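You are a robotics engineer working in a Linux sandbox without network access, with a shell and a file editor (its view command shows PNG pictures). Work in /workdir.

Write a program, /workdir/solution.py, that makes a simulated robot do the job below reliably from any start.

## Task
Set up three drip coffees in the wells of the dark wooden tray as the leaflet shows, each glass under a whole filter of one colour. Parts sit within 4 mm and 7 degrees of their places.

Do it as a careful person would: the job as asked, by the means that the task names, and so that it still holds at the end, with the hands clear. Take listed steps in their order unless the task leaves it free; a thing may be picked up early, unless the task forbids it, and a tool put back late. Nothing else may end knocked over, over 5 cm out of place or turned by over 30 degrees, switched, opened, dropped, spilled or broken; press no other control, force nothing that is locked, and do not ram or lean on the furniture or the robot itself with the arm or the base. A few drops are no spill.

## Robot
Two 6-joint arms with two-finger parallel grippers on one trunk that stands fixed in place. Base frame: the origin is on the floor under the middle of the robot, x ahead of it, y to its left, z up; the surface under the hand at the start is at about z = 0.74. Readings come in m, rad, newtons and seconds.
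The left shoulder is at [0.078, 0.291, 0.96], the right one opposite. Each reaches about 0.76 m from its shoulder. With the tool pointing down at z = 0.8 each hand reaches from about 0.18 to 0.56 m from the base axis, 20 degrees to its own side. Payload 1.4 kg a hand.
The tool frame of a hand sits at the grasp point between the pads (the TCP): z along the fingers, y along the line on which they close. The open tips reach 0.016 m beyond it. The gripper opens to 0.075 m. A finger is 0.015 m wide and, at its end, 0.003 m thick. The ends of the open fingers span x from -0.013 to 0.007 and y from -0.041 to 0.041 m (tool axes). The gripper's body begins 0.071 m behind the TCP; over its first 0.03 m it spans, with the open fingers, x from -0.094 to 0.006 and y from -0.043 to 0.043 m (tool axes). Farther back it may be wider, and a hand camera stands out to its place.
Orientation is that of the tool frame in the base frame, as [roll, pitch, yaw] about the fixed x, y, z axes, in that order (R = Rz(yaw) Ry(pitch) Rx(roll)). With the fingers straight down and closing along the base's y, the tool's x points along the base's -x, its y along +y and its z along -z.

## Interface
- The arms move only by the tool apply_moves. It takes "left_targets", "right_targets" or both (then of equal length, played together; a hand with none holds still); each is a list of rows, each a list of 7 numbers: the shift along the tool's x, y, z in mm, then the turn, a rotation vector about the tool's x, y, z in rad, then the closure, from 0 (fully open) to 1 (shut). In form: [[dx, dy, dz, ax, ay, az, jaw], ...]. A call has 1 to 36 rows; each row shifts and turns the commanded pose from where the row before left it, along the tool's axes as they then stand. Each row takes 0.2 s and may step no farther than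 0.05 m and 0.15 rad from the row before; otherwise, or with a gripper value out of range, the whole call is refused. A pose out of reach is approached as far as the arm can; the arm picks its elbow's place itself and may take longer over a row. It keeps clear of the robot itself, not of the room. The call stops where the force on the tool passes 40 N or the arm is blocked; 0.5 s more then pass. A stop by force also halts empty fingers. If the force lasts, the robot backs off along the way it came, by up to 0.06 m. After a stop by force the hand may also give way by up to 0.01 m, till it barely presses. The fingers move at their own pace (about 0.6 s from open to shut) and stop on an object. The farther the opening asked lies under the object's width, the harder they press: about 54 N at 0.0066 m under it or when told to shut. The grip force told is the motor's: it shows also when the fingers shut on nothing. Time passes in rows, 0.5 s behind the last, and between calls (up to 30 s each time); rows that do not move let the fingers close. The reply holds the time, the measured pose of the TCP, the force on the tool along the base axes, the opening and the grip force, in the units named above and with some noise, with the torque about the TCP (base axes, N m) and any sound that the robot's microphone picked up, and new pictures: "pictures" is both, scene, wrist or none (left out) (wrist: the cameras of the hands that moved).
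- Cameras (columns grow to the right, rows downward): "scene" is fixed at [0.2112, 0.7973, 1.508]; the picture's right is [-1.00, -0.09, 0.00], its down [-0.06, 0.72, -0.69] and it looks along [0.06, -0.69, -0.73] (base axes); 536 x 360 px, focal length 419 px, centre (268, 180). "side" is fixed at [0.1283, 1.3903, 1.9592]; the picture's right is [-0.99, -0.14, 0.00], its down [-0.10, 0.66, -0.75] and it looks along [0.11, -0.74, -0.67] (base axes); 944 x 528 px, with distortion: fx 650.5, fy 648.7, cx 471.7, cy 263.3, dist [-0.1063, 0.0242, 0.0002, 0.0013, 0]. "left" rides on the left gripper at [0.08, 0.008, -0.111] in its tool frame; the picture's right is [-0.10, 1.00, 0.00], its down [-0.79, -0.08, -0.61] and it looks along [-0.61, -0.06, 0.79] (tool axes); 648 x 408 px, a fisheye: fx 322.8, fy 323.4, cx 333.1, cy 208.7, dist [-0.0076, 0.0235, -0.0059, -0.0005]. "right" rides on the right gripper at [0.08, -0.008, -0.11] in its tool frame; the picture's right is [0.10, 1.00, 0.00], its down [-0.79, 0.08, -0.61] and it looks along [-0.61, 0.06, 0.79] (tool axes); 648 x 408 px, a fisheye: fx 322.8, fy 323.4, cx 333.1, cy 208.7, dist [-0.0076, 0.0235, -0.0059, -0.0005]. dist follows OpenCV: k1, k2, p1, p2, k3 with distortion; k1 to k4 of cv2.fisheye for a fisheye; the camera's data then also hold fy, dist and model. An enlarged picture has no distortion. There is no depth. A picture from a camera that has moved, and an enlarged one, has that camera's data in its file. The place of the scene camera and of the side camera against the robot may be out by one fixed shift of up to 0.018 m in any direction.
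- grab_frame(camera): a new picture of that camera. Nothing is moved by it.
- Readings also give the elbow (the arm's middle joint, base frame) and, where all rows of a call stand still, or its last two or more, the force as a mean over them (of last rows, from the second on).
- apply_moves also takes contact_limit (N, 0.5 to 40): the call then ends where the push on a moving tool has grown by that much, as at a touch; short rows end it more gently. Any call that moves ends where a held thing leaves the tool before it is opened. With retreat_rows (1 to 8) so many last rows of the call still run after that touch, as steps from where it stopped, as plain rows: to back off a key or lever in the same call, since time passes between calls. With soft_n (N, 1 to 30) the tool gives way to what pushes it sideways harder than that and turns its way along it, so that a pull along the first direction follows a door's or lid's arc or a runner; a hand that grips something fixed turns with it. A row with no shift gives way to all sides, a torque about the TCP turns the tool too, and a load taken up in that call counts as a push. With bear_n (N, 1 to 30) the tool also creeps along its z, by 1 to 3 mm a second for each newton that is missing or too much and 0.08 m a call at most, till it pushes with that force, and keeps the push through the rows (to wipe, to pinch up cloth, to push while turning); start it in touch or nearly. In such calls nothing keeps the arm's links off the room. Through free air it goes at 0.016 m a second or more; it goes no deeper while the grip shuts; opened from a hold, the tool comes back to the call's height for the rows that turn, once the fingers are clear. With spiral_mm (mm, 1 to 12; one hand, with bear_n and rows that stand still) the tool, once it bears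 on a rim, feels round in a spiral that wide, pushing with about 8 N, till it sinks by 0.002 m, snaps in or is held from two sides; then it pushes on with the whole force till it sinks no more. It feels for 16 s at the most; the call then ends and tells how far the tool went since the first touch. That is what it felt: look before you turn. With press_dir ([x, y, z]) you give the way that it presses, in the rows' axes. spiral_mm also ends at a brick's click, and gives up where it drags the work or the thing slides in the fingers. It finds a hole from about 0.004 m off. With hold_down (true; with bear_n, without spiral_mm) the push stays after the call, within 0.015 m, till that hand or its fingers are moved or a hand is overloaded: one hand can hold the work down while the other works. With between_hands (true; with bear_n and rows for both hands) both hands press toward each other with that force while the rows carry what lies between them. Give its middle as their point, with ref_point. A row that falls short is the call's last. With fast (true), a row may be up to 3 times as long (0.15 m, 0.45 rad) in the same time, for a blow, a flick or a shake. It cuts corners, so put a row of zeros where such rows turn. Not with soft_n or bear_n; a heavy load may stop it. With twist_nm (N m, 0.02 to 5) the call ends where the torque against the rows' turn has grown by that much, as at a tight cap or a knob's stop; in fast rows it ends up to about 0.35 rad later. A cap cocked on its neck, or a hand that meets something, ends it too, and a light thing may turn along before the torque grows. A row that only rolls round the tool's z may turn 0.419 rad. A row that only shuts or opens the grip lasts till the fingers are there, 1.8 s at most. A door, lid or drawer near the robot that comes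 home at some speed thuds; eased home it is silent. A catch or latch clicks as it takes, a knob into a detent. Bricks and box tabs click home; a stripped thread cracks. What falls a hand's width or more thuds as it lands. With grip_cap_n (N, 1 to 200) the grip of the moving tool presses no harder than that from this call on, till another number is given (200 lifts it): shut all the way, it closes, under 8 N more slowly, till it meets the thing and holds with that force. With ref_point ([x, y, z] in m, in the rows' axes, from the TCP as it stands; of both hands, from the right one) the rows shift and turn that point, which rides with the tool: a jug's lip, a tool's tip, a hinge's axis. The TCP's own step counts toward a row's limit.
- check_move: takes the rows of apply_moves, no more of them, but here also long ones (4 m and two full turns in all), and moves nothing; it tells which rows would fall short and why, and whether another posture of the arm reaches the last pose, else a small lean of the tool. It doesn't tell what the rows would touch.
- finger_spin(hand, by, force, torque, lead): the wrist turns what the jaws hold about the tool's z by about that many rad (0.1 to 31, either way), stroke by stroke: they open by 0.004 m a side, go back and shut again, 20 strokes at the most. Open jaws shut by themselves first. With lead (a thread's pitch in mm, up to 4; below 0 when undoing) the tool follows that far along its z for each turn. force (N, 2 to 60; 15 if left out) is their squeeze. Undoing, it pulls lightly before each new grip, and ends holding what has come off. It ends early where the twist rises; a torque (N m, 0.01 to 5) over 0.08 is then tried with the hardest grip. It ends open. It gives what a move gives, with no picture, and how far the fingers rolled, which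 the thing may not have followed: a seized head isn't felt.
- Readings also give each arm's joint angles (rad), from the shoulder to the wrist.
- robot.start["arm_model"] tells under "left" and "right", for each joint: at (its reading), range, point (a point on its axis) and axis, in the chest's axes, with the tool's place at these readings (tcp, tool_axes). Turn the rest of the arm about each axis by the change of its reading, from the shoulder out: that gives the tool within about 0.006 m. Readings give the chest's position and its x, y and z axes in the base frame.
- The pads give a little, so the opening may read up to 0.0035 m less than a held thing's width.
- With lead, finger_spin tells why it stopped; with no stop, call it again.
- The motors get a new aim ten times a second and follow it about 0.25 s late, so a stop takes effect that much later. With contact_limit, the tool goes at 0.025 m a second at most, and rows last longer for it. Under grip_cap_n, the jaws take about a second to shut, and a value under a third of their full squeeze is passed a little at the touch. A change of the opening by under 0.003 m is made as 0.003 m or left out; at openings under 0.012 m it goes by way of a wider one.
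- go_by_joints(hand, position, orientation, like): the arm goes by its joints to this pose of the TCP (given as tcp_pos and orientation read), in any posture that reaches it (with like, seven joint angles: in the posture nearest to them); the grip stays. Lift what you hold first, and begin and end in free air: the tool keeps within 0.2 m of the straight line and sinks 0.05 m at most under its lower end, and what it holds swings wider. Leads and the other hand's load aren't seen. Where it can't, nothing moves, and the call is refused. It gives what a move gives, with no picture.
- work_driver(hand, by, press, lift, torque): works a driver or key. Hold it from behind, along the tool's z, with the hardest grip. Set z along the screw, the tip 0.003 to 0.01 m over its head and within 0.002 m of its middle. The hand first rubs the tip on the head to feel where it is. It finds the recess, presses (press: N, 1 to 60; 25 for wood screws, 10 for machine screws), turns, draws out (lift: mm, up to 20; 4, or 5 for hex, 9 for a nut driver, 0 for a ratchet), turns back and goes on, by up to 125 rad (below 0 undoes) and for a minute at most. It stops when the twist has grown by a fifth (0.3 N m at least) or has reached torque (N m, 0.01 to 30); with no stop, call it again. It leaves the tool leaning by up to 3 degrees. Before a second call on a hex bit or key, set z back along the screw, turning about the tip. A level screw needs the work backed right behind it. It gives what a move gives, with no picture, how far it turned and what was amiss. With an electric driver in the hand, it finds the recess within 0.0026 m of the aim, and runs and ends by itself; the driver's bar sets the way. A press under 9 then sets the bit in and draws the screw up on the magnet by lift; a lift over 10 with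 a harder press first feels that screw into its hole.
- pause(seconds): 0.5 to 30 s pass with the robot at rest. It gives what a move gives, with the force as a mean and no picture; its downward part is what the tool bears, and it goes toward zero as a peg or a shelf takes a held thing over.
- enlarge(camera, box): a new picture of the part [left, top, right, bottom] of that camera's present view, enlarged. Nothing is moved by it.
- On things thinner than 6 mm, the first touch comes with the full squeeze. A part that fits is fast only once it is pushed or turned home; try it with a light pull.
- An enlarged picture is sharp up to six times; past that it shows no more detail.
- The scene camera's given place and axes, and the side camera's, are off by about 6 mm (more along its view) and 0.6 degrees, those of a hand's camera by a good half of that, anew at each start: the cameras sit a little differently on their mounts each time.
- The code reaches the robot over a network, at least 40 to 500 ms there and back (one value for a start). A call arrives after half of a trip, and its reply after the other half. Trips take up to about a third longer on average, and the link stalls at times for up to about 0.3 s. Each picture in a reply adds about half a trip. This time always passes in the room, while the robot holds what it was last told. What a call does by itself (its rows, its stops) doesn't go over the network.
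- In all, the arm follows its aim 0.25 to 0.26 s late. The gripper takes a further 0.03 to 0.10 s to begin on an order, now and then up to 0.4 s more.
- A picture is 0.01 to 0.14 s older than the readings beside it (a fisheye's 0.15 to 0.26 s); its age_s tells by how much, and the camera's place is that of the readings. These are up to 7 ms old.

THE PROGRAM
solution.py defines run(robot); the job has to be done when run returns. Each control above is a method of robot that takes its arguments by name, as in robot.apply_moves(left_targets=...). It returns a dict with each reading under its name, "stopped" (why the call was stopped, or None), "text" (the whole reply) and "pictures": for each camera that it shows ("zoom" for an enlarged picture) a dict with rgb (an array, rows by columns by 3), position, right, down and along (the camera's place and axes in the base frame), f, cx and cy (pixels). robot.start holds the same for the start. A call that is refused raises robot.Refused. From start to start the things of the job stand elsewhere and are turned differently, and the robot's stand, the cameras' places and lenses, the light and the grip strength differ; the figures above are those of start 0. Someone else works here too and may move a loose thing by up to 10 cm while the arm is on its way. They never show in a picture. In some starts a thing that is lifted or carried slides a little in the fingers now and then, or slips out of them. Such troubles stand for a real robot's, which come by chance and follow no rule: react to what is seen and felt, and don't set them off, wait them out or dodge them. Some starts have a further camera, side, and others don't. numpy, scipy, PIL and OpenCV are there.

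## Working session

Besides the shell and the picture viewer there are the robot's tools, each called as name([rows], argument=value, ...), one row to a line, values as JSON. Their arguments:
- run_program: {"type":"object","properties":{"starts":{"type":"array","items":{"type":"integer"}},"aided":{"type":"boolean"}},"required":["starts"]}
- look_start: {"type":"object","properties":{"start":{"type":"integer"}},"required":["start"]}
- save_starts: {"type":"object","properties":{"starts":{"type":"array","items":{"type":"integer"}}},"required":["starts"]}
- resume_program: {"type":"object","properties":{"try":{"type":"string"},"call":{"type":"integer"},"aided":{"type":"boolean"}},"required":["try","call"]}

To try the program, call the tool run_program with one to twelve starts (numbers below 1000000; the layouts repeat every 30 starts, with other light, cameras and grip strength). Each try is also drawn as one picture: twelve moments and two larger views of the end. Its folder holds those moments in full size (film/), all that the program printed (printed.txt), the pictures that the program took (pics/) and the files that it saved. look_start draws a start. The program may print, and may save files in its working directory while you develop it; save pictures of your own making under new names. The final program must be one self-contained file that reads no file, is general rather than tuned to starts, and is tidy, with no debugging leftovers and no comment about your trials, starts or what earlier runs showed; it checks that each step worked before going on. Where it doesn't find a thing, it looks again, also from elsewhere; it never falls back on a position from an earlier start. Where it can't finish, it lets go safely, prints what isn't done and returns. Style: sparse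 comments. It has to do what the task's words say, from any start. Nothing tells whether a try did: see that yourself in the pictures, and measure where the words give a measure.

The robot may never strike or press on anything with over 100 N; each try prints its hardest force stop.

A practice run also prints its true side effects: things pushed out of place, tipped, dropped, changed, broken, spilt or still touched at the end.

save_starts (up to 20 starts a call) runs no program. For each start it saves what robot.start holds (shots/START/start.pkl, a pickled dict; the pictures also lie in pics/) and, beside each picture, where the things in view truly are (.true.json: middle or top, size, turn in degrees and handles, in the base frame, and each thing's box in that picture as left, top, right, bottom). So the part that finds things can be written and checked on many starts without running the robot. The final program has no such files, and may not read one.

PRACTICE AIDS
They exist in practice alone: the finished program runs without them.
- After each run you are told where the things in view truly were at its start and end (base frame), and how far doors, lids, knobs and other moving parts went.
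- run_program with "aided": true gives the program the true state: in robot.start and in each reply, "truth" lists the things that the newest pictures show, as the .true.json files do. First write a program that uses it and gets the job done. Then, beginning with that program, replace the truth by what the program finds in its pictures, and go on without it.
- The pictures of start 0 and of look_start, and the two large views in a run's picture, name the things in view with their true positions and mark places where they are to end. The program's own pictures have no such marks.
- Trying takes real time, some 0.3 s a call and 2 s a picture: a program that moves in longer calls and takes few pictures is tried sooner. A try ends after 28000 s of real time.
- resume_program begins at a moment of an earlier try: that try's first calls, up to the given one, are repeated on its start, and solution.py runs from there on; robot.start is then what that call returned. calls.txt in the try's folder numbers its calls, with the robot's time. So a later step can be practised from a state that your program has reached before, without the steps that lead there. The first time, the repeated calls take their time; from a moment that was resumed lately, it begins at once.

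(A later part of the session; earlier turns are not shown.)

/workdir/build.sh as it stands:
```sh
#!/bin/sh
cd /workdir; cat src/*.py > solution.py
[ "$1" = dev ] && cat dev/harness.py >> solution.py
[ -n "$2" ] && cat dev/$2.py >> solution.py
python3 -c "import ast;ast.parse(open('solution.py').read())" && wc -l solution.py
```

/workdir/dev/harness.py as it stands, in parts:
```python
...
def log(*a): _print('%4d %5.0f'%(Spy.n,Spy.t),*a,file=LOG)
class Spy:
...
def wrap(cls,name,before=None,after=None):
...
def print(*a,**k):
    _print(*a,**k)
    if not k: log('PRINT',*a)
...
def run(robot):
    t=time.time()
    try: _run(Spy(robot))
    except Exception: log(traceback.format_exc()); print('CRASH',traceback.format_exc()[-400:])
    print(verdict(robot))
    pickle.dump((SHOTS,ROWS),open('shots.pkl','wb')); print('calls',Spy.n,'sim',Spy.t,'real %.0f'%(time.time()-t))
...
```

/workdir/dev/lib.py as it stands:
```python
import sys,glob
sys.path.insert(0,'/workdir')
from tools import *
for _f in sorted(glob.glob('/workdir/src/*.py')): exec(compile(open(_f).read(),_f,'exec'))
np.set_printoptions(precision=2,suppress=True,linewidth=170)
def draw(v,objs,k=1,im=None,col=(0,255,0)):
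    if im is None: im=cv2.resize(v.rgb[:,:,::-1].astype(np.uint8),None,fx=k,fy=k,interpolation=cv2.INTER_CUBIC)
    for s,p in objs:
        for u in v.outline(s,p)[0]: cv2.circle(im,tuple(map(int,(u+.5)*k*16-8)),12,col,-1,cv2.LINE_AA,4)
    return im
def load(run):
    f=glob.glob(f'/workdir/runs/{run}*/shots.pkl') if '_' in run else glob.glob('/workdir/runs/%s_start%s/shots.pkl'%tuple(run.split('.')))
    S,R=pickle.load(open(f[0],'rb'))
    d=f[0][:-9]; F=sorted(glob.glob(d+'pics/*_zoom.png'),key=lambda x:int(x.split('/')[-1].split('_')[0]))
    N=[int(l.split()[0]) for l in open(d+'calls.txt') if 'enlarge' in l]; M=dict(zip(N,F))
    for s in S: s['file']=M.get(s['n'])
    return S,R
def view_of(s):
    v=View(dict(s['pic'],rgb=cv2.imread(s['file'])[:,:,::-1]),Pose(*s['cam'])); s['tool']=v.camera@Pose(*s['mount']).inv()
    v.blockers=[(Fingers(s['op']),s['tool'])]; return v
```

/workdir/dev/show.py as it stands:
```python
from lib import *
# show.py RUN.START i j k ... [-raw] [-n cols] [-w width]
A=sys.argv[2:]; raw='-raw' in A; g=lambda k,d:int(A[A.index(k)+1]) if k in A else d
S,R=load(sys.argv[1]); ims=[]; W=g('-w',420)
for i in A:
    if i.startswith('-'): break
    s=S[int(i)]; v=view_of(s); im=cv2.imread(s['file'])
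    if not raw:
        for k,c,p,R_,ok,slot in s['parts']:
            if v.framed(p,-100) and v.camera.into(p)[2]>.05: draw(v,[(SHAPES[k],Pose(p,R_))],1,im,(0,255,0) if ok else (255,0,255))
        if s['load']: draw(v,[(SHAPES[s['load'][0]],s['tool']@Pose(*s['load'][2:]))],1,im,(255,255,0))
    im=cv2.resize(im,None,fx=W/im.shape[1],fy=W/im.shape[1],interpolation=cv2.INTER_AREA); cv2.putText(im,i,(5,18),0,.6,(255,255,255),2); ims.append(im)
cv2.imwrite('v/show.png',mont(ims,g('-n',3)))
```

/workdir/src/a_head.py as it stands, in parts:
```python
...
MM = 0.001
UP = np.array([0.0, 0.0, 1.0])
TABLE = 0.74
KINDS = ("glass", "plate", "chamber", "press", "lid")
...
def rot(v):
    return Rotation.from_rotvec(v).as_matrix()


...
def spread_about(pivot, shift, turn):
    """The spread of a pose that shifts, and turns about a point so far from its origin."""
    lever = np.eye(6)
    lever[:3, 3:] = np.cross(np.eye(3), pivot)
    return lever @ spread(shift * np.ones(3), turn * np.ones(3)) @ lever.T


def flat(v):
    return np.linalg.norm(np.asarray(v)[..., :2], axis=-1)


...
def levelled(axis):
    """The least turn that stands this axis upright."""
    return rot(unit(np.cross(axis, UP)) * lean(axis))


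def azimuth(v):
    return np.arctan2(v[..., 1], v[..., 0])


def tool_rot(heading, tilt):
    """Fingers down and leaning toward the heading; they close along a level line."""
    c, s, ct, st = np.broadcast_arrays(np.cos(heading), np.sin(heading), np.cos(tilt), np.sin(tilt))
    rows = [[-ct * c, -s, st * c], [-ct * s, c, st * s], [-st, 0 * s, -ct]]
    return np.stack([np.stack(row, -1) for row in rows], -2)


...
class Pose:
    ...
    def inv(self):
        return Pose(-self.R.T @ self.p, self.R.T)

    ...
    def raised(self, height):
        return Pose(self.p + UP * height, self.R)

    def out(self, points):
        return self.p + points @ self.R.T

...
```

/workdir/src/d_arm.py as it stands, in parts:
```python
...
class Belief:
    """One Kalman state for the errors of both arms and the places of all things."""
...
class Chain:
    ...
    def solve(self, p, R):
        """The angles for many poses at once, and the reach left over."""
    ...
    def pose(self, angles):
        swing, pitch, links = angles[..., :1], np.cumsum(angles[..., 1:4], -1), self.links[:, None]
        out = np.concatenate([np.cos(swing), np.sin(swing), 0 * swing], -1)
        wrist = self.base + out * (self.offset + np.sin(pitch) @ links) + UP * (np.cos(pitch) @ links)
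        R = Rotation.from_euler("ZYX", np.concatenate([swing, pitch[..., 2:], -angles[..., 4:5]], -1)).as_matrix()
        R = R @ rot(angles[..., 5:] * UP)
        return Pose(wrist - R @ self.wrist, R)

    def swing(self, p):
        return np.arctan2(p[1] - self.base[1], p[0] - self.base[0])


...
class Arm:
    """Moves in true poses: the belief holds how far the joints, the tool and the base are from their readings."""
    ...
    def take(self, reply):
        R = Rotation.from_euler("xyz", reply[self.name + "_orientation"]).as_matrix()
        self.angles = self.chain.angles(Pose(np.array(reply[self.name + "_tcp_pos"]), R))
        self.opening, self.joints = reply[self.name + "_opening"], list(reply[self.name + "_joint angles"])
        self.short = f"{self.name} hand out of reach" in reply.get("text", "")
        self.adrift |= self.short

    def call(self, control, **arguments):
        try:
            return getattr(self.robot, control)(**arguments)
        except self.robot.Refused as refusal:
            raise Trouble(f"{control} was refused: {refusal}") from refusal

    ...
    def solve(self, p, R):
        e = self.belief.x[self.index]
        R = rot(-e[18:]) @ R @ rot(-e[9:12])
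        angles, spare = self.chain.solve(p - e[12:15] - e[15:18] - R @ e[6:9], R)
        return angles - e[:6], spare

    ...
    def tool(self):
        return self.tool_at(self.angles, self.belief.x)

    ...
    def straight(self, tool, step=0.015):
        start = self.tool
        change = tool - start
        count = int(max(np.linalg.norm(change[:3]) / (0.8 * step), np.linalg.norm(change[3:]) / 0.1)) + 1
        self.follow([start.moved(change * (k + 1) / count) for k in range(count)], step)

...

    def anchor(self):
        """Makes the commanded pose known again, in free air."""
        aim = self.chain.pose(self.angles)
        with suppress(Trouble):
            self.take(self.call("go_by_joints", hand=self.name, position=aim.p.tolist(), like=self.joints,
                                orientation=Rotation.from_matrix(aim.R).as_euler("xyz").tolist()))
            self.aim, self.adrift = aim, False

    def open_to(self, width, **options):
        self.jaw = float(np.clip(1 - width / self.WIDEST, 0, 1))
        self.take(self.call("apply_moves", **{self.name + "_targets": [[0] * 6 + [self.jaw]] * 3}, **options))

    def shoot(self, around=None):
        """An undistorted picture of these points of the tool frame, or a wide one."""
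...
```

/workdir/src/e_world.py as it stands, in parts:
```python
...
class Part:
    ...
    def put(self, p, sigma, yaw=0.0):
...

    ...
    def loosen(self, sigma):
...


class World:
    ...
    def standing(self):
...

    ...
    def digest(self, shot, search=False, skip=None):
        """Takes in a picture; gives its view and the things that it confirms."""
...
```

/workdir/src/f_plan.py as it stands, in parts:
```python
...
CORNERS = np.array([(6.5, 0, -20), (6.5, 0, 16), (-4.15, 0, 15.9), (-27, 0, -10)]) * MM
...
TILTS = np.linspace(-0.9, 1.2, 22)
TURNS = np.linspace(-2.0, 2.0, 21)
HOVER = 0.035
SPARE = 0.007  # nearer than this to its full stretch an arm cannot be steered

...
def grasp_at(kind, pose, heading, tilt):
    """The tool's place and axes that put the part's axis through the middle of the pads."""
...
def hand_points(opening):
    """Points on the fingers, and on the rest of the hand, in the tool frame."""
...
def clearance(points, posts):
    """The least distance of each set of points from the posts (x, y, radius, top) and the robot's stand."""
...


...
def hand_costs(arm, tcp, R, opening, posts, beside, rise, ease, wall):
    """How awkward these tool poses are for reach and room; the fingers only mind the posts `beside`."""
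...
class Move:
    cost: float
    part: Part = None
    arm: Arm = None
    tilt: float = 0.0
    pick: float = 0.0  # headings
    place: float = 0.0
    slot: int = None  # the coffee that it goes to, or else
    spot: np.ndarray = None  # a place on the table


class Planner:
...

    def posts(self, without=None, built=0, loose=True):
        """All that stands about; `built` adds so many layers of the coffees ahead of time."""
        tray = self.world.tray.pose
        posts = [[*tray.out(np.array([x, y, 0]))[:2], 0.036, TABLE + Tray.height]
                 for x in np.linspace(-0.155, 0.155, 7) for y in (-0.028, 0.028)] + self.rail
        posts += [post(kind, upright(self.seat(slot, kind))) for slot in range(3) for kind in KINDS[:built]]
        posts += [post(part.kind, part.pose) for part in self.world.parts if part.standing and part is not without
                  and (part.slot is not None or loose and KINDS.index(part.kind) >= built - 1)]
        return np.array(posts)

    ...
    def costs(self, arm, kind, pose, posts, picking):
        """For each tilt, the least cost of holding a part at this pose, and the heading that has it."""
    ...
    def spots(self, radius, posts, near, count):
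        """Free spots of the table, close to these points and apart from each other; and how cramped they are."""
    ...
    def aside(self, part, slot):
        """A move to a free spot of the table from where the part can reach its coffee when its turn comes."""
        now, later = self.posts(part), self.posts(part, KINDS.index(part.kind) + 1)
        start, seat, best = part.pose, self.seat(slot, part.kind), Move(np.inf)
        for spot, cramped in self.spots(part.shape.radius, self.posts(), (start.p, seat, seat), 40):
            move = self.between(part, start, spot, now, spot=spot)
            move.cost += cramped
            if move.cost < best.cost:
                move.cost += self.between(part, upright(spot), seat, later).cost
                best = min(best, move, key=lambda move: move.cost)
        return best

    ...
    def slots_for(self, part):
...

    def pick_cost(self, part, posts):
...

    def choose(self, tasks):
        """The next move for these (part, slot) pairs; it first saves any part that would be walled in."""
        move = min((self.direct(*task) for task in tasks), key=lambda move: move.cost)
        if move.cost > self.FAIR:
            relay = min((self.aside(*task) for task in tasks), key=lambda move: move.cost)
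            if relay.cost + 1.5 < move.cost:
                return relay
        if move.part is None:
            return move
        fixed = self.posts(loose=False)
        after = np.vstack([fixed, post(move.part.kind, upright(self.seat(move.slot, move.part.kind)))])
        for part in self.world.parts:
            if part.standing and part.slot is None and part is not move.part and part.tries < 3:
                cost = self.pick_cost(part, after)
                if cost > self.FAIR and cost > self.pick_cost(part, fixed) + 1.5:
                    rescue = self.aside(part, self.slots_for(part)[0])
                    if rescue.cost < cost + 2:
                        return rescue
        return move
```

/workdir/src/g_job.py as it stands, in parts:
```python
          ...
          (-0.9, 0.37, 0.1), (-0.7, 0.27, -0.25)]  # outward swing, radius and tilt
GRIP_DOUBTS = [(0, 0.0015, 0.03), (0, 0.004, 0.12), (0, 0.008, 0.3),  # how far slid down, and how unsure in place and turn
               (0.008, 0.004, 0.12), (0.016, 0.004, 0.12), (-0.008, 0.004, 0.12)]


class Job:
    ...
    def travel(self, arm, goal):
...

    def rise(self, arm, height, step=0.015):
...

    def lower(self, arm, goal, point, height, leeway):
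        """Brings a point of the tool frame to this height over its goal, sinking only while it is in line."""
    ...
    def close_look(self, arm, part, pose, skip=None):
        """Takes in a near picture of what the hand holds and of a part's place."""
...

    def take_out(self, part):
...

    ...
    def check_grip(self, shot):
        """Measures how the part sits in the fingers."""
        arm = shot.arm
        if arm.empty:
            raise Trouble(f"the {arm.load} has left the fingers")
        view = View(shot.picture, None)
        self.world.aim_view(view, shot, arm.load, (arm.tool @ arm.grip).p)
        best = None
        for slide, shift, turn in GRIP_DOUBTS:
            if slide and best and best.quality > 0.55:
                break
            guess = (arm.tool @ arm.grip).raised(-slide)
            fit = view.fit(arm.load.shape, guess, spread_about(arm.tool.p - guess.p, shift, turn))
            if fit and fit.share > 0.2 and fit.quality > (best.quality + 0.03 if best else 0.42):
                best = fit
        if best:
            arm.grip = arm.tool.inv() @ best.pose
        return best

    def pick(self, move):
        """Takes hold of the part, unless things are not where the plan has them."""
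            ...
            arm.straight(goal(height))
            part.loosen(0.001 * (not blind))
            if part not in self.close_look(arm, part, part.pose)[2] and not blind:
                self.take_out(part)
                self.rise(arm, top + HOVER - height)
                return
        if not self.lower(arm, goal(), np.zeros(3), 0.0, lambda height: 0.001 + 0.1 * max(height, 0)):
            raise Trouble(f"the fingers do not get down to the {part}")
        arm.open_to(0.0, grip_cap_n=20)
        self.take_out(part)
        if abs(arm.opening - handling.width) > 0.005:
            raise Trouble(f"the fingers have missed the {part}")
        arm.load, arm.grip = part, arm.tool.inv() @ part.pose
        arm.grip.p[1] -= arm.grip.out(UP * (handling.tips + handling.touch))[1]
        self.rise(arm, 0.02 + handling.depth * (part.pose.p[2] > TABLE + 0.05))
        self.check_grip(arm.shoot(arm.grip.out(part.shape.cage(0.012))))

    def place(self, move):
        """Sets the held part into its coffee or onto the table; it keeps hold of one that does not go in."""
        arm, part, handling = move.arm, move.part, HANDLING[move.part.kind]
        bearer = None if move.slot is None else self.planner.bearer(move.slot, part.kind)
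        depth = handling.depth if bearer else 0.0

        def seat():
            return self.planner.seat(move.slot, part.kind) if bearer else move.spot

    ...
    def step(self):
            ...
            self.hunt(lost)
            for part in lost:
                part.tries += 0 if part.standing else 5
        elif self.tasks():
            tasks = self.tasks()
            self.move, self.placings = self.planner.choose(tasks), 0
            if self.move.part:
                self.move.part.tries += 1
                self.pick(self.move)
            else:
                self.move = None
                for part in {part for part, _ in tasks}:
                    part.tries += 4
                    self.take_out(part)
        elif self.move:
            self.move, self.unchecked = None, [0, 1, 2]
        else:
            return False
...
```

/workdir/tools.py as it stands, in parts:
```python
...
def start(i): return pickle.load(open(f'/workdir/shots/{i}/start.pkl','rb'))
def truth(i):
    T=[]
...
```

```bash
cd /workdir; awk '$1>=190 && $1<=238' runs/026_start28/log.txt | grep -v "fit [rgb]\|fit wtr" | cut -c1-150; echo; awk '$1>=301 && $1<=343' runs/026_start28/log.txt | grep "grip\|lower" | cut -c1-150; echo;  awk '$1>=187 && $1<=333' runs/026_start112/log.txt | grep "grip\|PICK" | cut -c1-150
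```

```text
 190   388      fit cgl q0.52 s1.00 d[-1.7  1.7  1.4] lean83.6
 190   388      fit cgl q0.56 s1.00 d[-0.0 -0.0  0.7] lean84.0
 190   388   look 49 l f359 cgl cgl bpl bpr rpl gpr wtr gpl
 190   388  hunted 9 ('clear glass', np.True_, array([362.8, 326.6, 763.2]))
 190   388 PICK clear glass left tilt 0.9 cost 2.9 slot None spot [0.5 0.3 0.7]
 194   419      fit cgl q0.61 s1.00 d[-1.6 -3.1  0.7] lean84.9
 194   419      fit cgl q0.54 s0.88 d[-0.9  1.3  3.7] lean85.5
 194   419   look 50 l f359 cgl bpr wtr cgl
 197   423      fit cgl q0.52 s0.90 d[-0.1 -1.8  2.3] lean85.7
 197   423   look 51 l f976 cgl
 200   427      fit cgl q0.55 s0.96 d[ 0.3 -1.2  1.9] lean85.6
 200   427   look 52 l f842 cgl
 209   439   lower True 9 off [-0.7  0.7  0.4] turn [0.2 0.1 0.1] spare 55 F [-2.0  2.3  1.7]
 213   444      grip q0.56 [43.1 -2.7 62.5] lean 78.3 axis [-40.1   2.1]
 213   444  picked True open 61.4
 216   452      grip None [43.1 -2.7 62.5] lean 2.7 axis [-40.1   2.1]
 216   452   look 53 l f815 
 219   456      grip None [43.1 -2.7 62.5] lean 2.5 axis [-40.1   2.1]
 219   456   look 54 l f813 
 225   464   lower True 6 off [1.7 0.2 6.8] turn [-0.1 -0.3  0.0] spare 246 F [ 2.4 -0.4 -2.9]
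 227   466      grip None [43.1 -2.7 62.5] lean 0.3 axis [-40.1   2.1]
 227   466   look 55 l f807 
 230   470   lower True 3 off [-0.3  0.9  0.6] turn [ 0.1 -0.4  0.2] spare 247 F [-2.7  0.2  0.1]
 232   472      grip None [43.1 -2.7 62.5] lean 0.4 axis [-40.1   2.1]
 232   472   look 56 l f805 
 234   477  placed clear glass truth (array([494.0, 309.0, 735.0]), 32) 
 234   477 PICK clear glass left tilt 0.4 cost 0.2 slot 1 spot None
 238   484      fit cgl None
 238   484   look 57 l f359 gpl wtr gli cgl
 238   484  picked False open 73.4
 238   484 PICK clear glass left tilt 0.4 cost 0.1 slot 1 spot None

 321   620   lower True 9 off [-0.5  0.4  0.6] turn [ 0.1  0.1 -0.1] spare 37 F [-1.0  0.0  1.6]
 325   626      grip q0.67 [57.6 -4.4 39.3] lean 78.8 axis [-49.7   3.2]
 328   633      grip q0.69 [56.6 -4.6 41.3] lean 0.8 axis [-48.9   3.4]
 331   637      grip q0.65 [56.5 -4.8 41.1] lean 2.8 axis [-49.3   3.6]
 333   640   lower True 2 off [-1.6  0.8  6.6] turn [0.0 0.7 0.1] spare 253 F [-0.5  0.2  2.2]
 335   641      grip q0.66 [56.4 -4.8 41.1] lean 0.7 axis [-49.3   3.6]
 339   646   lower True 4 off [0.5 0.5 0.2] turn [-0.1  0.3  0.2] spare 253 F [-0.5  0.6  1.0]
 341   648      grip q0.67 [56.7 -4.7 40.8] lean 0.2 axis [-49.2   3.5]

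 187   324 PICK clear glass right tilt -0.5 cost 3.7 slot None spot [ 0.4 -0.3  0.7]
 215   380      grip q0.86 [-29.9  -4.6  66.8] lean 84.0 axis [28.0  3.5]
 219   394      grip q0.98 [-23.8  -1.6  68.3] lean 3.5 axis [24.8  1.2]
 222   397      grip q0.99 [-23.8  -1.6  68.2] lean 0.4 axis [24.8  1.2]
 226   401      grip q1.00 [-23.8  -1.6  68.2] lean 0.2 axis [24.8  1.2]
 234   409      grip q1.01 [-23.8  -1.6  68.2] lean 0.0 axis [24.8  1.2]
 236   413 PICK clear glass right tilt 0.3 cost 0.1 slot 2 spot None
 255   437      grip q0.53 [24.9 -2.5 84.6] lean 2.8 axis [-16.8   1.8]
 258   443      grip q0.60 [25.3 -2.5 84.3] lean 0.6 axis [-17.0   1.9]
 261   446      grip q0.60 [25.3 -2.5 84.3] lean 1.0 axis [-17.0   1.9]
 268   454      grip q0.61 [25.3 -2.5 84.3] lean 0.2 axis [-17.0   1.9]
 279   465      grip q0.60 [25.3 -2.5 84.4] lean 0.2 axis [-17.0   1.9]
 283   472 PICK clear glass left tilt -0.8 cost 6.6 slot None spot [0.3 0.2 0.7]
 309   518      grip q0.99 [-44.1   0.6  54.3] lean 86.7 axis [41.1 -0.3]
 312   527      grip q1.01 [-44.1   0.6  54.5] lean 1.3 axis [41.1 -0.3]
 315   530      grip q1.01 [-44.1   0.6  54.4] lean 0.8 axis [41.1 -0.3]
 321   536      grip q1.02 [-44.1   0.6  54.5] lean 0.2 axis [41.1 -0.3]
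 331   546      grip q1.02 [-44.1   0.6  54.5] lean 0.6 axis [41.0 -0.3]
 333   552 PICK clear glass left tilt 0.3 cost 0.0 slot 1 spot None
```

```bash
cd /workdir; python3 dev/show.py 026.28 52 53 54 55 56 57 -n 3 -w 420; python3 - <<'EOF'
import sys; sys.path.insert(0,'dev')
from lib import *
S,_=load('026.28')
for i in range(52,58):
    s=S[i]; v=view_of(s); print(i,s['n'],s['op'],s['tool'].p*1e3,[(t['centre'],t['tilt'],t['yaw']) for t in s['truth'] if 'glass' in t['name']])
EOF
```

```text
52 200 0.075 [428.55 158.38 807.42] [([0.331, -0.065, 0.769], 86, 126.0), ([0.43, 0.193, 0.769], 86, 175.0), ([0.365, 0.365, 0.769], 86, 174.0)]
53 216 0.0614 [458.9  299.47 841.08] [([0.331, -0.065, 0.769], 86, 126.0), ([0.487, 0.305, 0.812], 32, -68.0), ([0.365, 0.365, 0.769], 86, 174.0)]
54 219 0.0614 [458.2  301.79 825.58] [([0.331, -0.065, 0.769], 86, 126.0), ([0.486, 0.308, 0.797], 31, -67.0), ([0.365, 0.365, 0.769], 86, 174.0)]
55 227 0.0614 [468.57 302.69 821.5 ] [([0.331, -0.065, 0.769], 86, 126.0), ([0.496, 0.308, 0.794], 32, -67.0), ([0.365, 0.365, 0.769], 86, 174.0)]
56 232 0.0614 [466.57 303.47 815.4 ] [([0.331, -0.065, 0.769], 86, 126.0), ([0.494, 0.309, 0.788], 32, -67.0), ([0.365, 0.365, 0.769], 86, 174.0)]
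57 238 0.0734 [475.18 304.23 872.36] [([0.331, -0.065, 0.769], 86, 126.0), ([0.527, 0.314, 0.779], 0, -65.0), ([0.365, 0.365, 0.769], 86, 174.0)]
```

View /workdir/v/show.png

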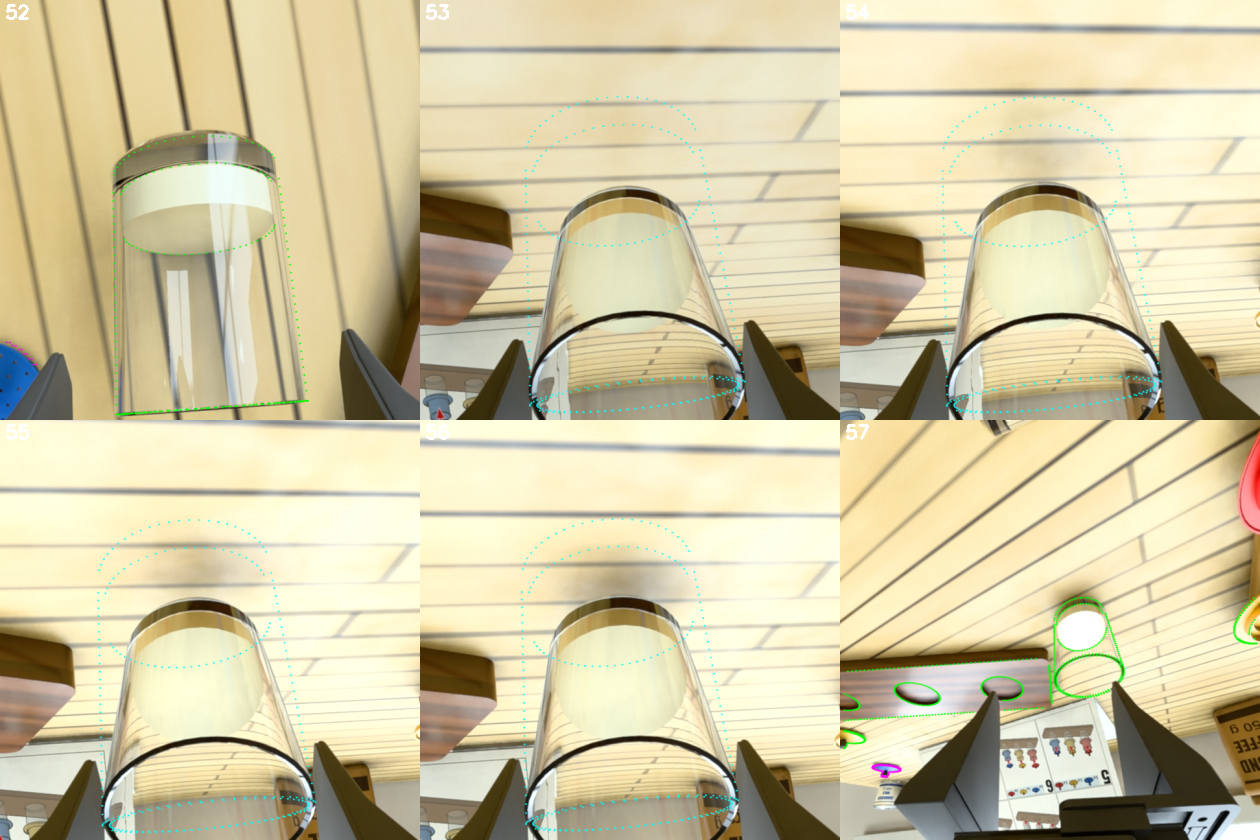

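```bash
cd /workdir; cat > dev/world_of.py <<'EOF'
from lib import *
class Rob: pass
def world_of(run,n):
    S,_=load(run); s=[s for s in S if s['n']<=n][-1]
    r=Rob(); r.start=start(int(run.split('.')[1])%30); b=Belief(); arms=[Arm(r,k,b) for k in('left','right')]; W=World(b)
    def fill(s):
        for p in W.standing(): p.standing=False
        for k,c,p,R,conf,slot in s['parts']:
            q=[q for q in [W.tray]+W.parts if not q.standing and (q.kind,q.colour)==(k,c)][0]
            q.put(p,.001,azimuth(R[:,0])); q.slot=slot; q.merit=1
            if R[2,2]<.9999: q.slant=levelled(R[:,2]).T
    fill([t for t in S if len(t['parts'])==16][-1] if 0 else [t for t in S if len(t['parts'])==16 and t['n']>=50][0]); P=Planner(W,arms); fill(s)
    for q in W.parts:
        if q.standing and q.slot is not None: P.stacks[q.slot].append(q)
    return W,P,arms
EOF
cat > dev/m_tmp.py <<'EOF'
from world_of import *
W,P,arms=world_of('026.28',404)
g=[p for p in W.parts if p.toppled][0]; print(g.pose.p,g.pose.R[:,2])
for a in arms: print(a.name,P.costs(a,'glass',g.pose,P.posts(g),True))
m=P.aside(g,0); print(m.cost,m.tilt,m.spot)
print(len(P.spots(.031,P.posts(),(g.pose.p,),40)))
a=arms[0]; pose=g.pose
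for t in (.9,1.,1.1,1.2):
    tcp,R=grasp_at('glass',pose,azimuth(pose.R[:,2]),t); F_,Rs=(tcp+p@R.T for p in hand_points(.075)); posts=P.posts(g)
    print(t,tcp,np.degrees(a.solve(tcp,R)[0]),clearance(F_[None],posts),clearance(Rs[None],posts),Rs[:,2].min())
print(P.posts(g))
EOF
cd dev; python3 m_tmp.py
```

```text
[0.36 0.33 0.76] [0.15 0.98 0.1 ]
left (array([inf, inf, inf, inf, inf, inf, inf, inf, inf, inf, inf, inf, inf, inf, inf, inf, inf, inf, inf, inf, inf, inf]), array([1.42, 1.42, 1.42, 1.42, 1.42, 1.42, 1.42, 1.42, 1.42, 1.42, 1.42, 1.42, 1.42, 1.42, 1.42, 1.42, 1.42, 1.42, 1.42, 1.42, 1.42, 1.42]))
right (array([inf, inf, inf, inf, inf, inf, inf, inf, inf, inf, inf, inf, inf, inf, inf, inf, inf, inf, inf, inf, inf, inf]), array([1.42, 1.42, 1.42, 1.42, 1.42, 1.42, 1.42, 1.42, 1.42, 1.42, 1.42, 1.42, 1.42, 1.42, 1.42, 1.42, 1.42, 1.42, 1.42, 1.42, 1.42, 1.42]))
inf 0.0 None
40
0.9 [0.37 0.4  0.78] [ 33.64  53.09  75.24  74.84 -23.42 -42.87] [-0.01] [-0.01] 0.7710242793452338
1.0 [0.37 0.4  0.78] [ 32.23  48.51  80.3   69.44 -19.91 -45.93] [-0.] [0.] 0.7821863558382908
1.1 [0.37 0.39 0.78] [ 30.61  44.25  85.03  64.38 -16.13 -48.83] [-0.] [0.01] 0.7931467369365338
1.2 [0.37 0.39 0.78] [ 28.78  40.29  89.49  59.65 -12.1  -51.6 ] [0.] [0.02] 0.8037959101350494
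[[ 0.48 -0.07  0.04  0.76]
 [ 0.43 -0.05  0.04  0.76]
 [ 0.5  -0.02  0.04  0.76]
 [ 0.45 -0.    0.04  0.76]
 [ 0.52  0.02  0.04  0.76]
 [ 0.47  0.05  0.04  0.76]
 [ 0.55  0.07  0.04  0.76]
 [ 0.5   0.09  0.04  0.76]
 [ 0.57  0.12  0.04  0.76]
 [ 0.52  0.14  0.04  0.76]
 [ 0.59  0.16  0.04  0.76]
 [ 0.54  0.19  0.04  0.76]
 [ 0.61  0.21  0.04  0.76]
 [ 0.56  0.23  0.04  0.76]
 [ 0.41  0.47  0.02  0.76]
 [ 0.44  0.47  0.02  0.76]
 [ 0.47  0.47  0.02  0.76]
 [ 0.49  0.48  0.02  0.76]
 [ 0.52  0.48  0.02  0.76]
 [ 0.52  0.48  0.02  0.76]
 [ 0.55  0.48  0.02  0.76]
 [ 0.58  0.49  0.02  0.76]
 [ 0.61  0.49  0.02  0.76]
 [ 0.64  0.49  0.02  0.76]
 [ 0.29  0.45  0.02  0.76]
 [ 0.32  0.45  0.02  0.76]
 [ 0.35  0.46  0.02  0.76]
 [ 0.38  0.46  0.02  0.76]
 [ 0.41  0.46  0.02  0.76]
 [ 0.47 -0.02  0.03  0.83]
 [ 0.52  0.08  0.03  0.83]
 [ 0.47  0.47  0.04  0.78]
 [ 0.59  0.49  0.04  0.78]
 [ 0.35  0.46  0.04  0.78]
 [ 0.62 -0.42  0.03  0.8 ]
 [ 0.3  -0.25  0.03  0.8 ]
 [ 0.49 -0.45  0.03  0.8 ]
 [ 0.44 -0.17  0.02  0.77]
 [ 0.31  0.06  0.02  0.77]
 [ 0.34  0.17  0.02  0.77]
 [ 0.39 -0.28  0.03  0.77]
 [ 0.55 -0.17  0.03  0.77]
 [ 0.71 -0.31  0.03  0.77]]
```

```bash
cd /workdir; cat dev/moved.py | head -30; python3 dev/moved.py 026
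```

```text
from lib import *
for d in sorted(sum([glob.glob(f'runs/{a}*/shots.pkl') for a in sys.argv[1:]],[])):
    S,R=pickle.load(open(d,'rb')); out=[]; ref=None
    for i,b in enumerate(S):
        if len(b['truth'])!=16: continue
        if ref is not None:
            a=ref; 
            for t,u in zip(a['truth'],b['truth']):
                dp=np.array(u['centre'])-t['centre']
                held=any(s['load'] and s['load'][0]==t['name'].split()[-1] and t['name'].split()[0] in('coffee',s['load'][1]) and np.linalg.norm(np.array(w['centre'])-s['cam'][0])<.25 for s,w in((a,t),(b,u)))
                if np.linalg.norm(dp)>.004 and not held: out.append('look %d %s %s by %s tilt %s'%(i,t['name'],np.round(t['centre'][:2],2),np.round(dp*1e3).astype(int),u['tilt']))
        ref=b
    print(d.split('/')[1],sum(len(s['truth'])==16 for s in S),'/',len(S),*out,sep=' | ')
026_start112 | 106 | / | 106 | look 28 coffee glass [0.4  0.33] by [-42 -33   0] tilt 0 | look 32 coffee glass [0.36 0.3 ] by [ 49  65 -10] tilt 86 | look 38 coffee glass [0.6  0.35] by [-270 -142  -10] tilt 86 | look 52 gold filter press [0.31 0.14] by [-2 -7  0] tilt 0 | look 90 gold filter chamber [ 0.45 -0.43] by [-29 174   0] tilt 0
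026_start28 | 118 | / | 118 | look 35 coffee glass [0.35 0.32] by [ -23 -389  -10] tilt 86 | look 41 coffee glass [0.5  0.37] by [ -70 -173  -10] tilt 86 | look 47 coffee glass [0.62 0.38] by [-253  -11  -10] tilt 86 | look 104 gold filter chamber [ 0.3  -0.25] by [ 65 610   0] tilt 0 | look 104 coffee glass [0.36 0.36] by [-56   5   0] tilt 86 | look 111 coffee glass [0.31 0.37] by [-19   0   0] tilt 86
026_start5 | 32 | / | 32
```

```bash
cd /workdir; grep -n "look 5[0-4] " runs/026_start112/log.txt; python3 - <<'EOF'
import sys; sys.path.insert(0,'dev')
from lib import *
S,_=load('026.112')
for i in range(36,58):
    s=S[i]; print(i,s['n'],s['hand'][0],(Pose(*s['cam'])@Pose(*s['mount']).inv()).p.round(3),[t['centre'][:2] for t in s['truth'] if t['name']=='gold filter press' or t.get('tilt',0)>30 and t['centre'][0]<.37])
EOF
```

```text
248: 196   359   look 50 r f763 gpr cgl rpl
253: 199   362   look 51 r f749 gpr cgl rpl
259: 219   394   look 52 r f953 rli
262: 222   397   look 53 r f828 rli
266: 226   401   look 54 r f815 rli
36 101 l [0.6  0.35 0.85] [[0.314, 0.146]]
37 104 l [0.6  0.35 0.84] [[0.314, 0.146]]
38 128 l [0.34 0.22 0.97] [[0.335, 0.208], [0.313, 0.143]]
39 131 l [0.34 0.24 0.97] [[0.335, 0.208], [0.313, 0.143]]
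40 134 l [0.34 0.25 0.97] [[0.335, 0.208], [0.313, 0.143]]
41 138 l [0.61 0.16 0.86] [[0.335, 0.208], [0.313, 0.143]]
42 141 l [0.61 0.16 0.84] [[0.335, 0.208], [0.313, 0.143]]
43 144 l [0.61 0.16 0.83] [[0.335, 0.208], [0.313, 0.143]]
44 158 l [0.47 0.17 0.85] [[0.335, 0.208], [0.313, 0.143]]
45 161 l [0.46 0.17 0.84] [[0.335, 0.208], [0.313, 0.143]]
46 169 l [0.47 0.17 0.83] [[0.335, 0.208], [0.313, 0.143]]
47 183 l [0.47 0.17 0.82] [[0.335, 0.208], [0.313, 0.143]]
48 187 l [0.47 0.17 0.86] [[0.335, 0.208], [0.313, 0.143]]
49 193 r [0.33 0.17 0.85] [[0.335, 0.208], [0.313, 0.143]]
50 196 r [0.33 0.18 0.83] [[0.335, 0.208], [0.313, 0.143]]
51 199 r [0.33 0.18 0.81] [[0.335, 0.208], [0.313, 0.143]]
52 219 r [ 0.39 -0.29  0.85] [[0.311, 0.136]]
53 222 r [ 0.38 -0.3   0.82] [[0.311, 0.136]]
54 226 r [ 0.38 -0.3   0.82] [[0.311, 0.136]]
55 234 r [ 0.38 -0.29  0.81] [[0.311, 0.136]]
56 240 r [ 0.37 -0.29  0.87] [[0.311, 0.136]]
57 243 r [ 0.37 -0.29  0.85] [[0.311, 0.136]]
```

```bash
cd /workdir; cat > dev/m_tmp.py <<'EOF'
from lib import *
class Rob: pass
r=Rob(); r.start=start(3); b=Belief(); arms=[Arm(r,n,b) for n in('left','right')]
for t in truth(3):
    if 'lid' in t['name'] or 'tray' in t['name']: print(t['name'],t['centre'],[round(float(flat(np.array(t['centre'])-a.chain.base)),3) for a in arms])
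a=arms[0]; F_,Rs=hand_points(0.)
for roll in (0,.4,.8,1.2,1.57):
  o=[]
  for tilt in (.8,.9,1.,1.1,1.2,1.3):
    R=tool_rot(0,tilt)@rot(UP*roll); tip=F_[(F_@R.T)[:,2].argmin()]
    xs=np.arange(.6,.8,.001); p=np.c_[a.chain.base[0]+xs,a.chain.base[1]+0*xs,.75+0*xs]-R@tip
    ang,sp=a.solve(p,R); k=np.where(sp>SPARE)[0].max()
    o.append('%.3f/%3.0f%s'%(xs[k],((p[k]+Rs@R.T)[:,2].min()-TABLE)*1e3,'' if tip[2]>.01 else '*'))
  print(roll,*o,sep='  ')
for st in range(30):
    print(st,max(round(float(min(flat(np.array(t['centre'])-a.chain.base) for a in arms)),3) for t in truth(st)),end=' | ')
EOF
cd dev; python3 m_tmp.py
```

```text
coffee tray [0.523, -0.03, 0.749] [0.569, 0.536]
red filter lid [0.408, -0.433, 0.754] [0.812, 0.373]
gold filter lid [0.793, -0.374, 0.754] [0.996, 0.737]
blue filter lid [0.45, -0.295, 0.754] [0.712, 0.39]
0  0.677/ 40  0.698/ 25  0.716/  8  0.732/ -9  0.744/-26  0.754/-43
0.4  0.679/ 40  0.699/ 25  0.717/  9  0.733/ -8  0.745/-25  0.754/-42
0.8  0.685/ 47  0.705/ 35  0.721/ 20  0.735/  6  0.746/-11  0.754/-27
1.2  0.696/ 43  0.713/ 33  0.728/ 24  0.740/ 15  0.749/  5  0.754/ -4
1.57  0.707/ 40  0.723/ 31  0.736/ 22  0.745/ 12  0.751/  2  0.706/ -7*
0 0.564 | 1 0.592 | 2 0.567 | 3 0.737 | 4 0.64 | 5 0.651 | 6 0.591 | 7 0.612 | 8 0.598 | 9 0.638 | 10 0.602 | 11 0.582 | 12 0.619 | 13 0.543 | 14 0.615 | 15 0.657 | 16 0.532 | 17 0.579 | 18 0.621 | 19 0.529 | 20 0.661 | 21 0.568 | 22 0.67 | 23 0.672 | 24 0.666 | 25 0.585 | 26 0.575 | 27 0.542 | 28 0.651 | 29 0.553 | 
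```

```bash
cd /workdir; python3 - <<'EOF'
import sys; sys.path.insert(0,'dev'); from ed import *
sub(D,'''    def anchor(self):''','''    def drag(self, shift, push=4.0):
        """Shifts the tool while it bears down on something."""
        row = [*map(float, shift @ self.aim.R / 12 / MM), 0, 0, 0, self.jaw]
        self.take(self.call("apply_moves", bear_n=push, press_dir=(-UP @ self.aim.R).tolist(),
                            **{self.name + "_targets": [[0] * 6 + [self.jaw]] * 6 + [row] * 12}))
        self.aim, self.adrift = self.chain.pose(self.angles), True

    def anchor(self):''')
sub(F,'''HOVER = 0.035
''','''DISCS = {"press": 0.002, "lid": 0.01}  # parts that a fingertip can drag, and how high their discs are
HOVER = 0.035
''')
sub(F,'''    spot: np.ndarray = None  # a place on the table
''','''    spot: np.ndarray = None  # a place on the table
    reach: Pose = None  # for a part that is only dragged nearer: the tool's axes, and its place from the part
''')
sub(F,'''    def posts(self, without=None, built=0, loose=True):''','''    def posts(self, *without, built=0, loose=True):''')
sub(F,"if part.standing and part is not without","if part.standing and part not in without")
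sub(F,"self.posts(part, KINDS.index(part.kind) + 1)","self.posts(part, built=KINDS.index(part.kind) + 1)")
sub(F,'''    def choose(self, tasks):''','''    def draw_in(self, part):
        """A move that lays the shut fingertips on the near side of a part which is too far to be grasped."""
        arm = min(self.arms, key=lambda arm: flat(part.pose.p - arm.chain.base))
        if part.kind not in DISCS or flat(part.pose.p - arm.chain.base) < 0.66:
            return Move(np.inf)
        heading, posts = arm.chain.swing(part.pose.p), self.posts(part)
        R = (tool_rot(heading, TILTS)[:, None] @ rot(np.outer(TURNS, UP))).reshape(-1, 3, 3)
        offset = rot(UP * heading) @ [-0.017, 0, DISCS[part.kind]] - R @ CORNERS[1]
        cost = hand_costs(arm, part.pose.p + offset, R, 0.0, posts, posts, HOVER, 0.035, 1.0) + 2 * R[:, 2, 0]
        k = cost.argmin()
        return Move(cost[k], part, arm, reach=Pose(offset[k], R[k]))

    def make_room(self, part):
        """A move that takes away a neighbour which keeps the hands from a part."""
        for other in self.world.parts:
            if (other.standing and other.slot is None and other is not part and other.tries < 3
                    and flat(other.pose.p - part.pose.p) < 0.2 and self.pick_cost(part, self.posts(part, other)) < np.inf):
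                move = self.aside(other, self.slots_for(other)[0])
                if move.part:
                    return move
        return Move(np.inf)

    def choose(self, tasks):''')
sub(F,'''        if move.part is None:
            return move
''','''        if move.part is None:
            stuck = [part for part, _ in tasks if self.pick_cost(part, self.posts(part)) == np.inf]
            helps = (way(part) for part in stuck for way in (self.make_room, self.draw_in))
            return next((move for move in helps if move.cost < np.inf), move)
''')
sub(G,'''GRIP_DOUBTS = [(0, 0.0015, 0.03), (0, 0.004, 0.12), (0, 0.008, 0.3),  # how far slid down, and how unsure in place and turn
               (0.008, 0.004, 0.12), (0.016, 0.004, 0.12), (-0.008, 0.004, 0.12)]
''','''GRIP_DOUBTS = [(0.0015, 0.03), (0.004, 0.12), (0.008, 0.3)]  # in place and turn
''')
cut(G,"        best = None\n        for slide, shift","        if best:\n            arm.grip",'''        held, best = arm.tool @ arm.grip, None
        slid = [held.raised(-slide) for slide in (0.008, 0.016, -0.008)]
        swung = [arm.tool @ Pose(np.zeros(3), rot([0, turn, 0])) @ arm.grip
                 for turn in (-0.3, 0.3, -0.6, 0.6, -0.9, 0.9) if arm.load.toppled]
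        for guess, doubt in [(held, doubt) for doubt in GRIP_DOUBTS] + [(pose, GRIP_DOUBTS[1]) for pose in slid + swung]:
            if guess is not held and best and best.quality > 0.55:
                break
            fit = view.fit(arm.load.shape, guess, spread_about(arm.tool.p - guess.p, *doubt))
            if fit and fit.share > 0.2 and fit.quality > (best.quality + 0.03 if best else 0.42):
                best = fit
''')
sub(G,"arm.open_to(0.0, grip_cap_n=20)","arm.open_to(0.0, grip_cap_n=35 if part.toppled else 20)")
sub(G,'''    def place(self, move):''','''    def draw_in(self, move):
        arm, part = move.arm, move.part

        def goal():
            return Pose(part.pose.p + move.reach.p, move.reach.R)

        arm.open_to(0.0)
        self.travel(arm, goal().raised(0.05))
        part.loosen(0.002)
        if part in self.world.digest(arm.shoot())[1]:
            arm.straight(goal().raised(0.015))
            if part in self.close_look(arm, part, part.pose)[2]:
                self.lower(arm, goal(), CORNERS[1], 0.002, lambda height: 0.002 + 0.1 * max(height, 0))
                arm.drag(-0.07 * rot(UP * arm.chain.swing(part.pose.p))[:, 0])
            self.rise(arm, 0.04)
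            arm.anchor()
        part.put(arm.tool.out(CORNERS[1]) * [1, 1, 0] + UP * TABLE, 0.02)
        self.take_out(part)

    def place(self, move):''')
sub(G,'''                self.pick(self.move)
''','''                (self.draw_in if self.move.reach else self.pick)(self.move)
''')
EOF
cat >> dev/harness.py <<'EOF'
wrap(Job,'draw_in',before=lambda J,m:log('DRAW IN',m.part,m.arm.name,m.cost,m.reach.p*1e3,m.reach.R[2]))
wrap(Arm,'drag',after=lambda r,n,a,s:log(' dragged',a.tool.out(CORNERS[1])*1e3,Spy.last['text'][:300].replace('\n',' ')))
EOF
cat > dev/m_tmp.py <<'EOF'
from world_of import *
import time
W,P,arms=world_of('026.28',404)
g=[p for p in W.parts if p.toppled][0]; t=time.time()
m=P.choose([(g,0)]); print(m.part,m.cost,m.spot,time.time()-t)
EOF
cd dev; python3 m_tmp.py; sed -i 's/            tag=/            if m.reach: out.append("DRAG %s %.1f %s"%(m.part,m.cost,m.reach.R[2])); m.part.put(m.part.pose.p-.06*rot(UP*m.arm.chain.swing(m.part.pose.p))[:,0],.001); continue\n            tag=/' t_plan.py; python3 t_plan.py 3 3 | head -1
```

```text
blue plate 0.4199285728460934 [ 0.32 -0.09  0.74] 5.4509570598602295
3 21s [rpr:R0.9/5.2] [bpl:L0.3/0.1] bpr:R0.7/3.6 rli:R0.7/2.6 DRAG gold lid -0.1 [-0.48  0.75 -0.45] [gli:R0.9/3.2]Traceback (most recent call last):
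  File "/workdir/dev/t_plan.py", line 27, in <module>
    for st in (map(int,sys.argv[1:]) if len(sys.argv)>1 else range(30)): arms=sim(st,len(sys.argv)==2)
                                                                              ~~~^^^^^^^^^^^^^^^^^^^^^
  File "/workdir/dev/t_plan.py", line 26, in sim
    print(st,'%.0fs'%(time.time()-t),*out,flush=True); return arms
    ~~~~~^^^^^^^^^^^^^^^^^^^^^^^^^^^^^^^^^^^^^^^^^^^^
BrokenPipeError: [Errno 32] Broken pipe
Exception ignored on flushing sys.stdout:
BrokenPipeError: [Errno 32] Broken pipe
```

```bash
cd /workdir; ./build.sh dev
```

```text
1836 solution.py
```

run_program(starts=[3,109], aided=true)

```text
start 3: the program ran to its end; ended at 1632 s after 1279 calls; force stops 0; side effects: none; picture: runs/027_start3/film.png
truly, at the start (base frame, m): coffee tray middle [0.523, -0.03, 0.749], turned -86.0 degrees; coffee glass middle [0.376, 0.156, 0.779], turned -75.0 degrees; red filter plate middle [0.514, 0.357, 0.772], turned -89.0 degrees; red filter chamber middle [0.545, -0.303, 0.768], turned 176.0 degrees; red filter press middle [0.682, -0.02, 0.756], turned -71.0 degrees; red filter lid middle [0.408, -0.433, 0.754], turned 102.0 degrees; coffee glass middle [0.639, 0.245, 0.779], turned 153.0 degrees; gold filter plate middle [0.634, 0.36, 0.772], turned -89.0 degrees; gold filter chamber middle [0.36, -0.292, 0.768], turned 88.0 degrees; gold filter press middle [0.376, -0.08, 0.756], turned -172.0 degrees; gold filter lid middle [0.793, -0.374, 0.754], turned -131.0 degrees; coffee glass middle [0.381, 0.057, 0.779], turned 68.0 degrees; blue filter plate middle [0.394, 0.355, 0.772], turned -89.0 degrees; blue filter chamber middle [0.505, -0.449, 0.768], turned -80.0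 degrees; blue filter press middle [0.684, -0.143, 0.756], turned -118.0 degrees; blue filter lid middle [0.45, -0.295, 0.754], turned -77.0 degrees
truly, at the end (base frame, m): coffee tray middle [0.523, -0.03, 0.749], turned -86.0 degrees; coffee glass middle [0.516, 0.083, 0.79], turned -76.0 degrees; red filter plate middle [0.516, 0.083, 0.831], turned -121.0 degrees; red filter chamber middle [0.515, 0.084, 0.859], turned -142.0 degrees; red filter press middle [0.515, 0.084, 0.869], turned -25.0 degrees; red filter lid middle [0.516, 0.084, 0.895], turned 163.0 degrees; coffee glass middle [0.522, -0.03, 0.79], turned 123.0 degrees; gold filter plate middle [0.524, -0.03, 0.831], turned -130.0 degrees; gold filter chamber middle [0.524, -0.03, 0.859], turned 117.0 degrees; gold filter press middle [0.524, -0.03, 0.869], turned -177.0 degrees; gold filter lid middle [0.79, -0.377, 0.754], turned -144.0 degrees; coffee glass middle [0.53, -0.145, 0.79], turned 38.0 degrees; blue filter plate middle [0.53, -0.145, 0.831], turned -142.0 degrees; blue filter chamber middle [0.532, -0.144, 0.859], turned -44.0 degrees; blue filter press middle [0.532, -0.143, 0.869], turned -104.0 degrees; blue filter lid middle [0.531, -0.144, 0.895], turned -60.0 degrees
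Not in place: gold lid
VERDICT ['gold lid d438 t0 z0.740'] worst 437.8
calls 1278 sim 1631.5 real 761

start 109: the program ran to its end; ended at 1416 s after 1034 calls; force stops 0; side effects: none; picture: runs/027_start109/film.png
truly, at the start (base frame, m): coffee tray middle [0.37, -0.037, 0.749], turned -90.0 degrees; coffee glass middle [0.201, 0.218, 0.779], turned 22.0 degrees; red filter plate middle [0.47, 0.329, 0.772], turned -95.0 degrees; red filter chamber middle [0.587, -0.326, 0.768], turned -23.0 degrees; red filter press middle [0.222, -0.064, 0.756], turned -109.0 degrees; red filter lid middle [0.209, -0.526, 0.754], turned -5.0 degrees; coffee glass middle [0.392, 0.216, 0.779], turned -99.0 degrees; gold filter plate middle [0.589, 0.319, 0.772], turned -95.0 degrees; gold filter chamber middle [0.338, -0.457, 0.768], turned 53.0 degrees; gold filter press middle [0.216, -0.163, 0.756], turned -71.0 degrees; gold filter lid middle [0.257, -0.245, 0.754], turned 6.0 degrees; coffee glass middle [0.511, 0.096, 0.779], turned 125.0 degrees; blue filter plate middle [0.35, 0.34, 0.772], turned -95.0 degrees; blue filter chamber middle [0.252, -0.347, 0.768], turned 74.0 degrees; blue filter press middle [0.181, 0.119, 0.756], turned -53.0 degrees; blue filter lid middle [0.375, -0.341, 0.754], turned 74.0 degrees
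truly, at the end (base frame, m): coffee tray middle [0.37, -0.037, 0.749], turned -90.0 degrees; coffee glass middle [0.37, -0.152, 0.79], turned -29.0 degrees; red filter plate middle [0.371, 0.079, 0.831], turned -134.0 degrees; red filter chamber middle [0.371, 0.08, 0.859], turned 31.0 degrees; red filter press middle [0.372, 0.08, 0.869], turned -112.0 degrees; red filter lid middle [0.371, 0.08, 0.895], turned 137.0 degrees; coffee glass middle [0.371, 0.077, 0.79], turned -127.0 degrees; gold filter plate middle [0.369, -0.036, 0.831], turned -137.0 degrees; gold filter chamber middle [0.37, -0.035, 0.859], turned 124.0 degrees; gold filter press middle [0.37, -0.035, 0.869], turned -50.0 degrees; gold filter lid middle [0.371, -0.036, 0.895], turned -27.0 degrees; coffee glass middle [0.368, -0.037, 0.79], turned 78.0 degrees; blue filter plate middle [0.37, -0.152, 0.831], turned -159.0 degrees; blue filter chamber middle [0.371, -0.151, 0.859], turned 80.0 degrees; blue filter press middle [0.371, -0.151, 0.869], turned -106.0 degrees; blue filter lid middle [0.37, -0.151, 0.895], turned 107.0 degrees
The three coffees are set up.
VERDICT ok worst 2.8
calls 1033 sim 1415.2 real 674
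```

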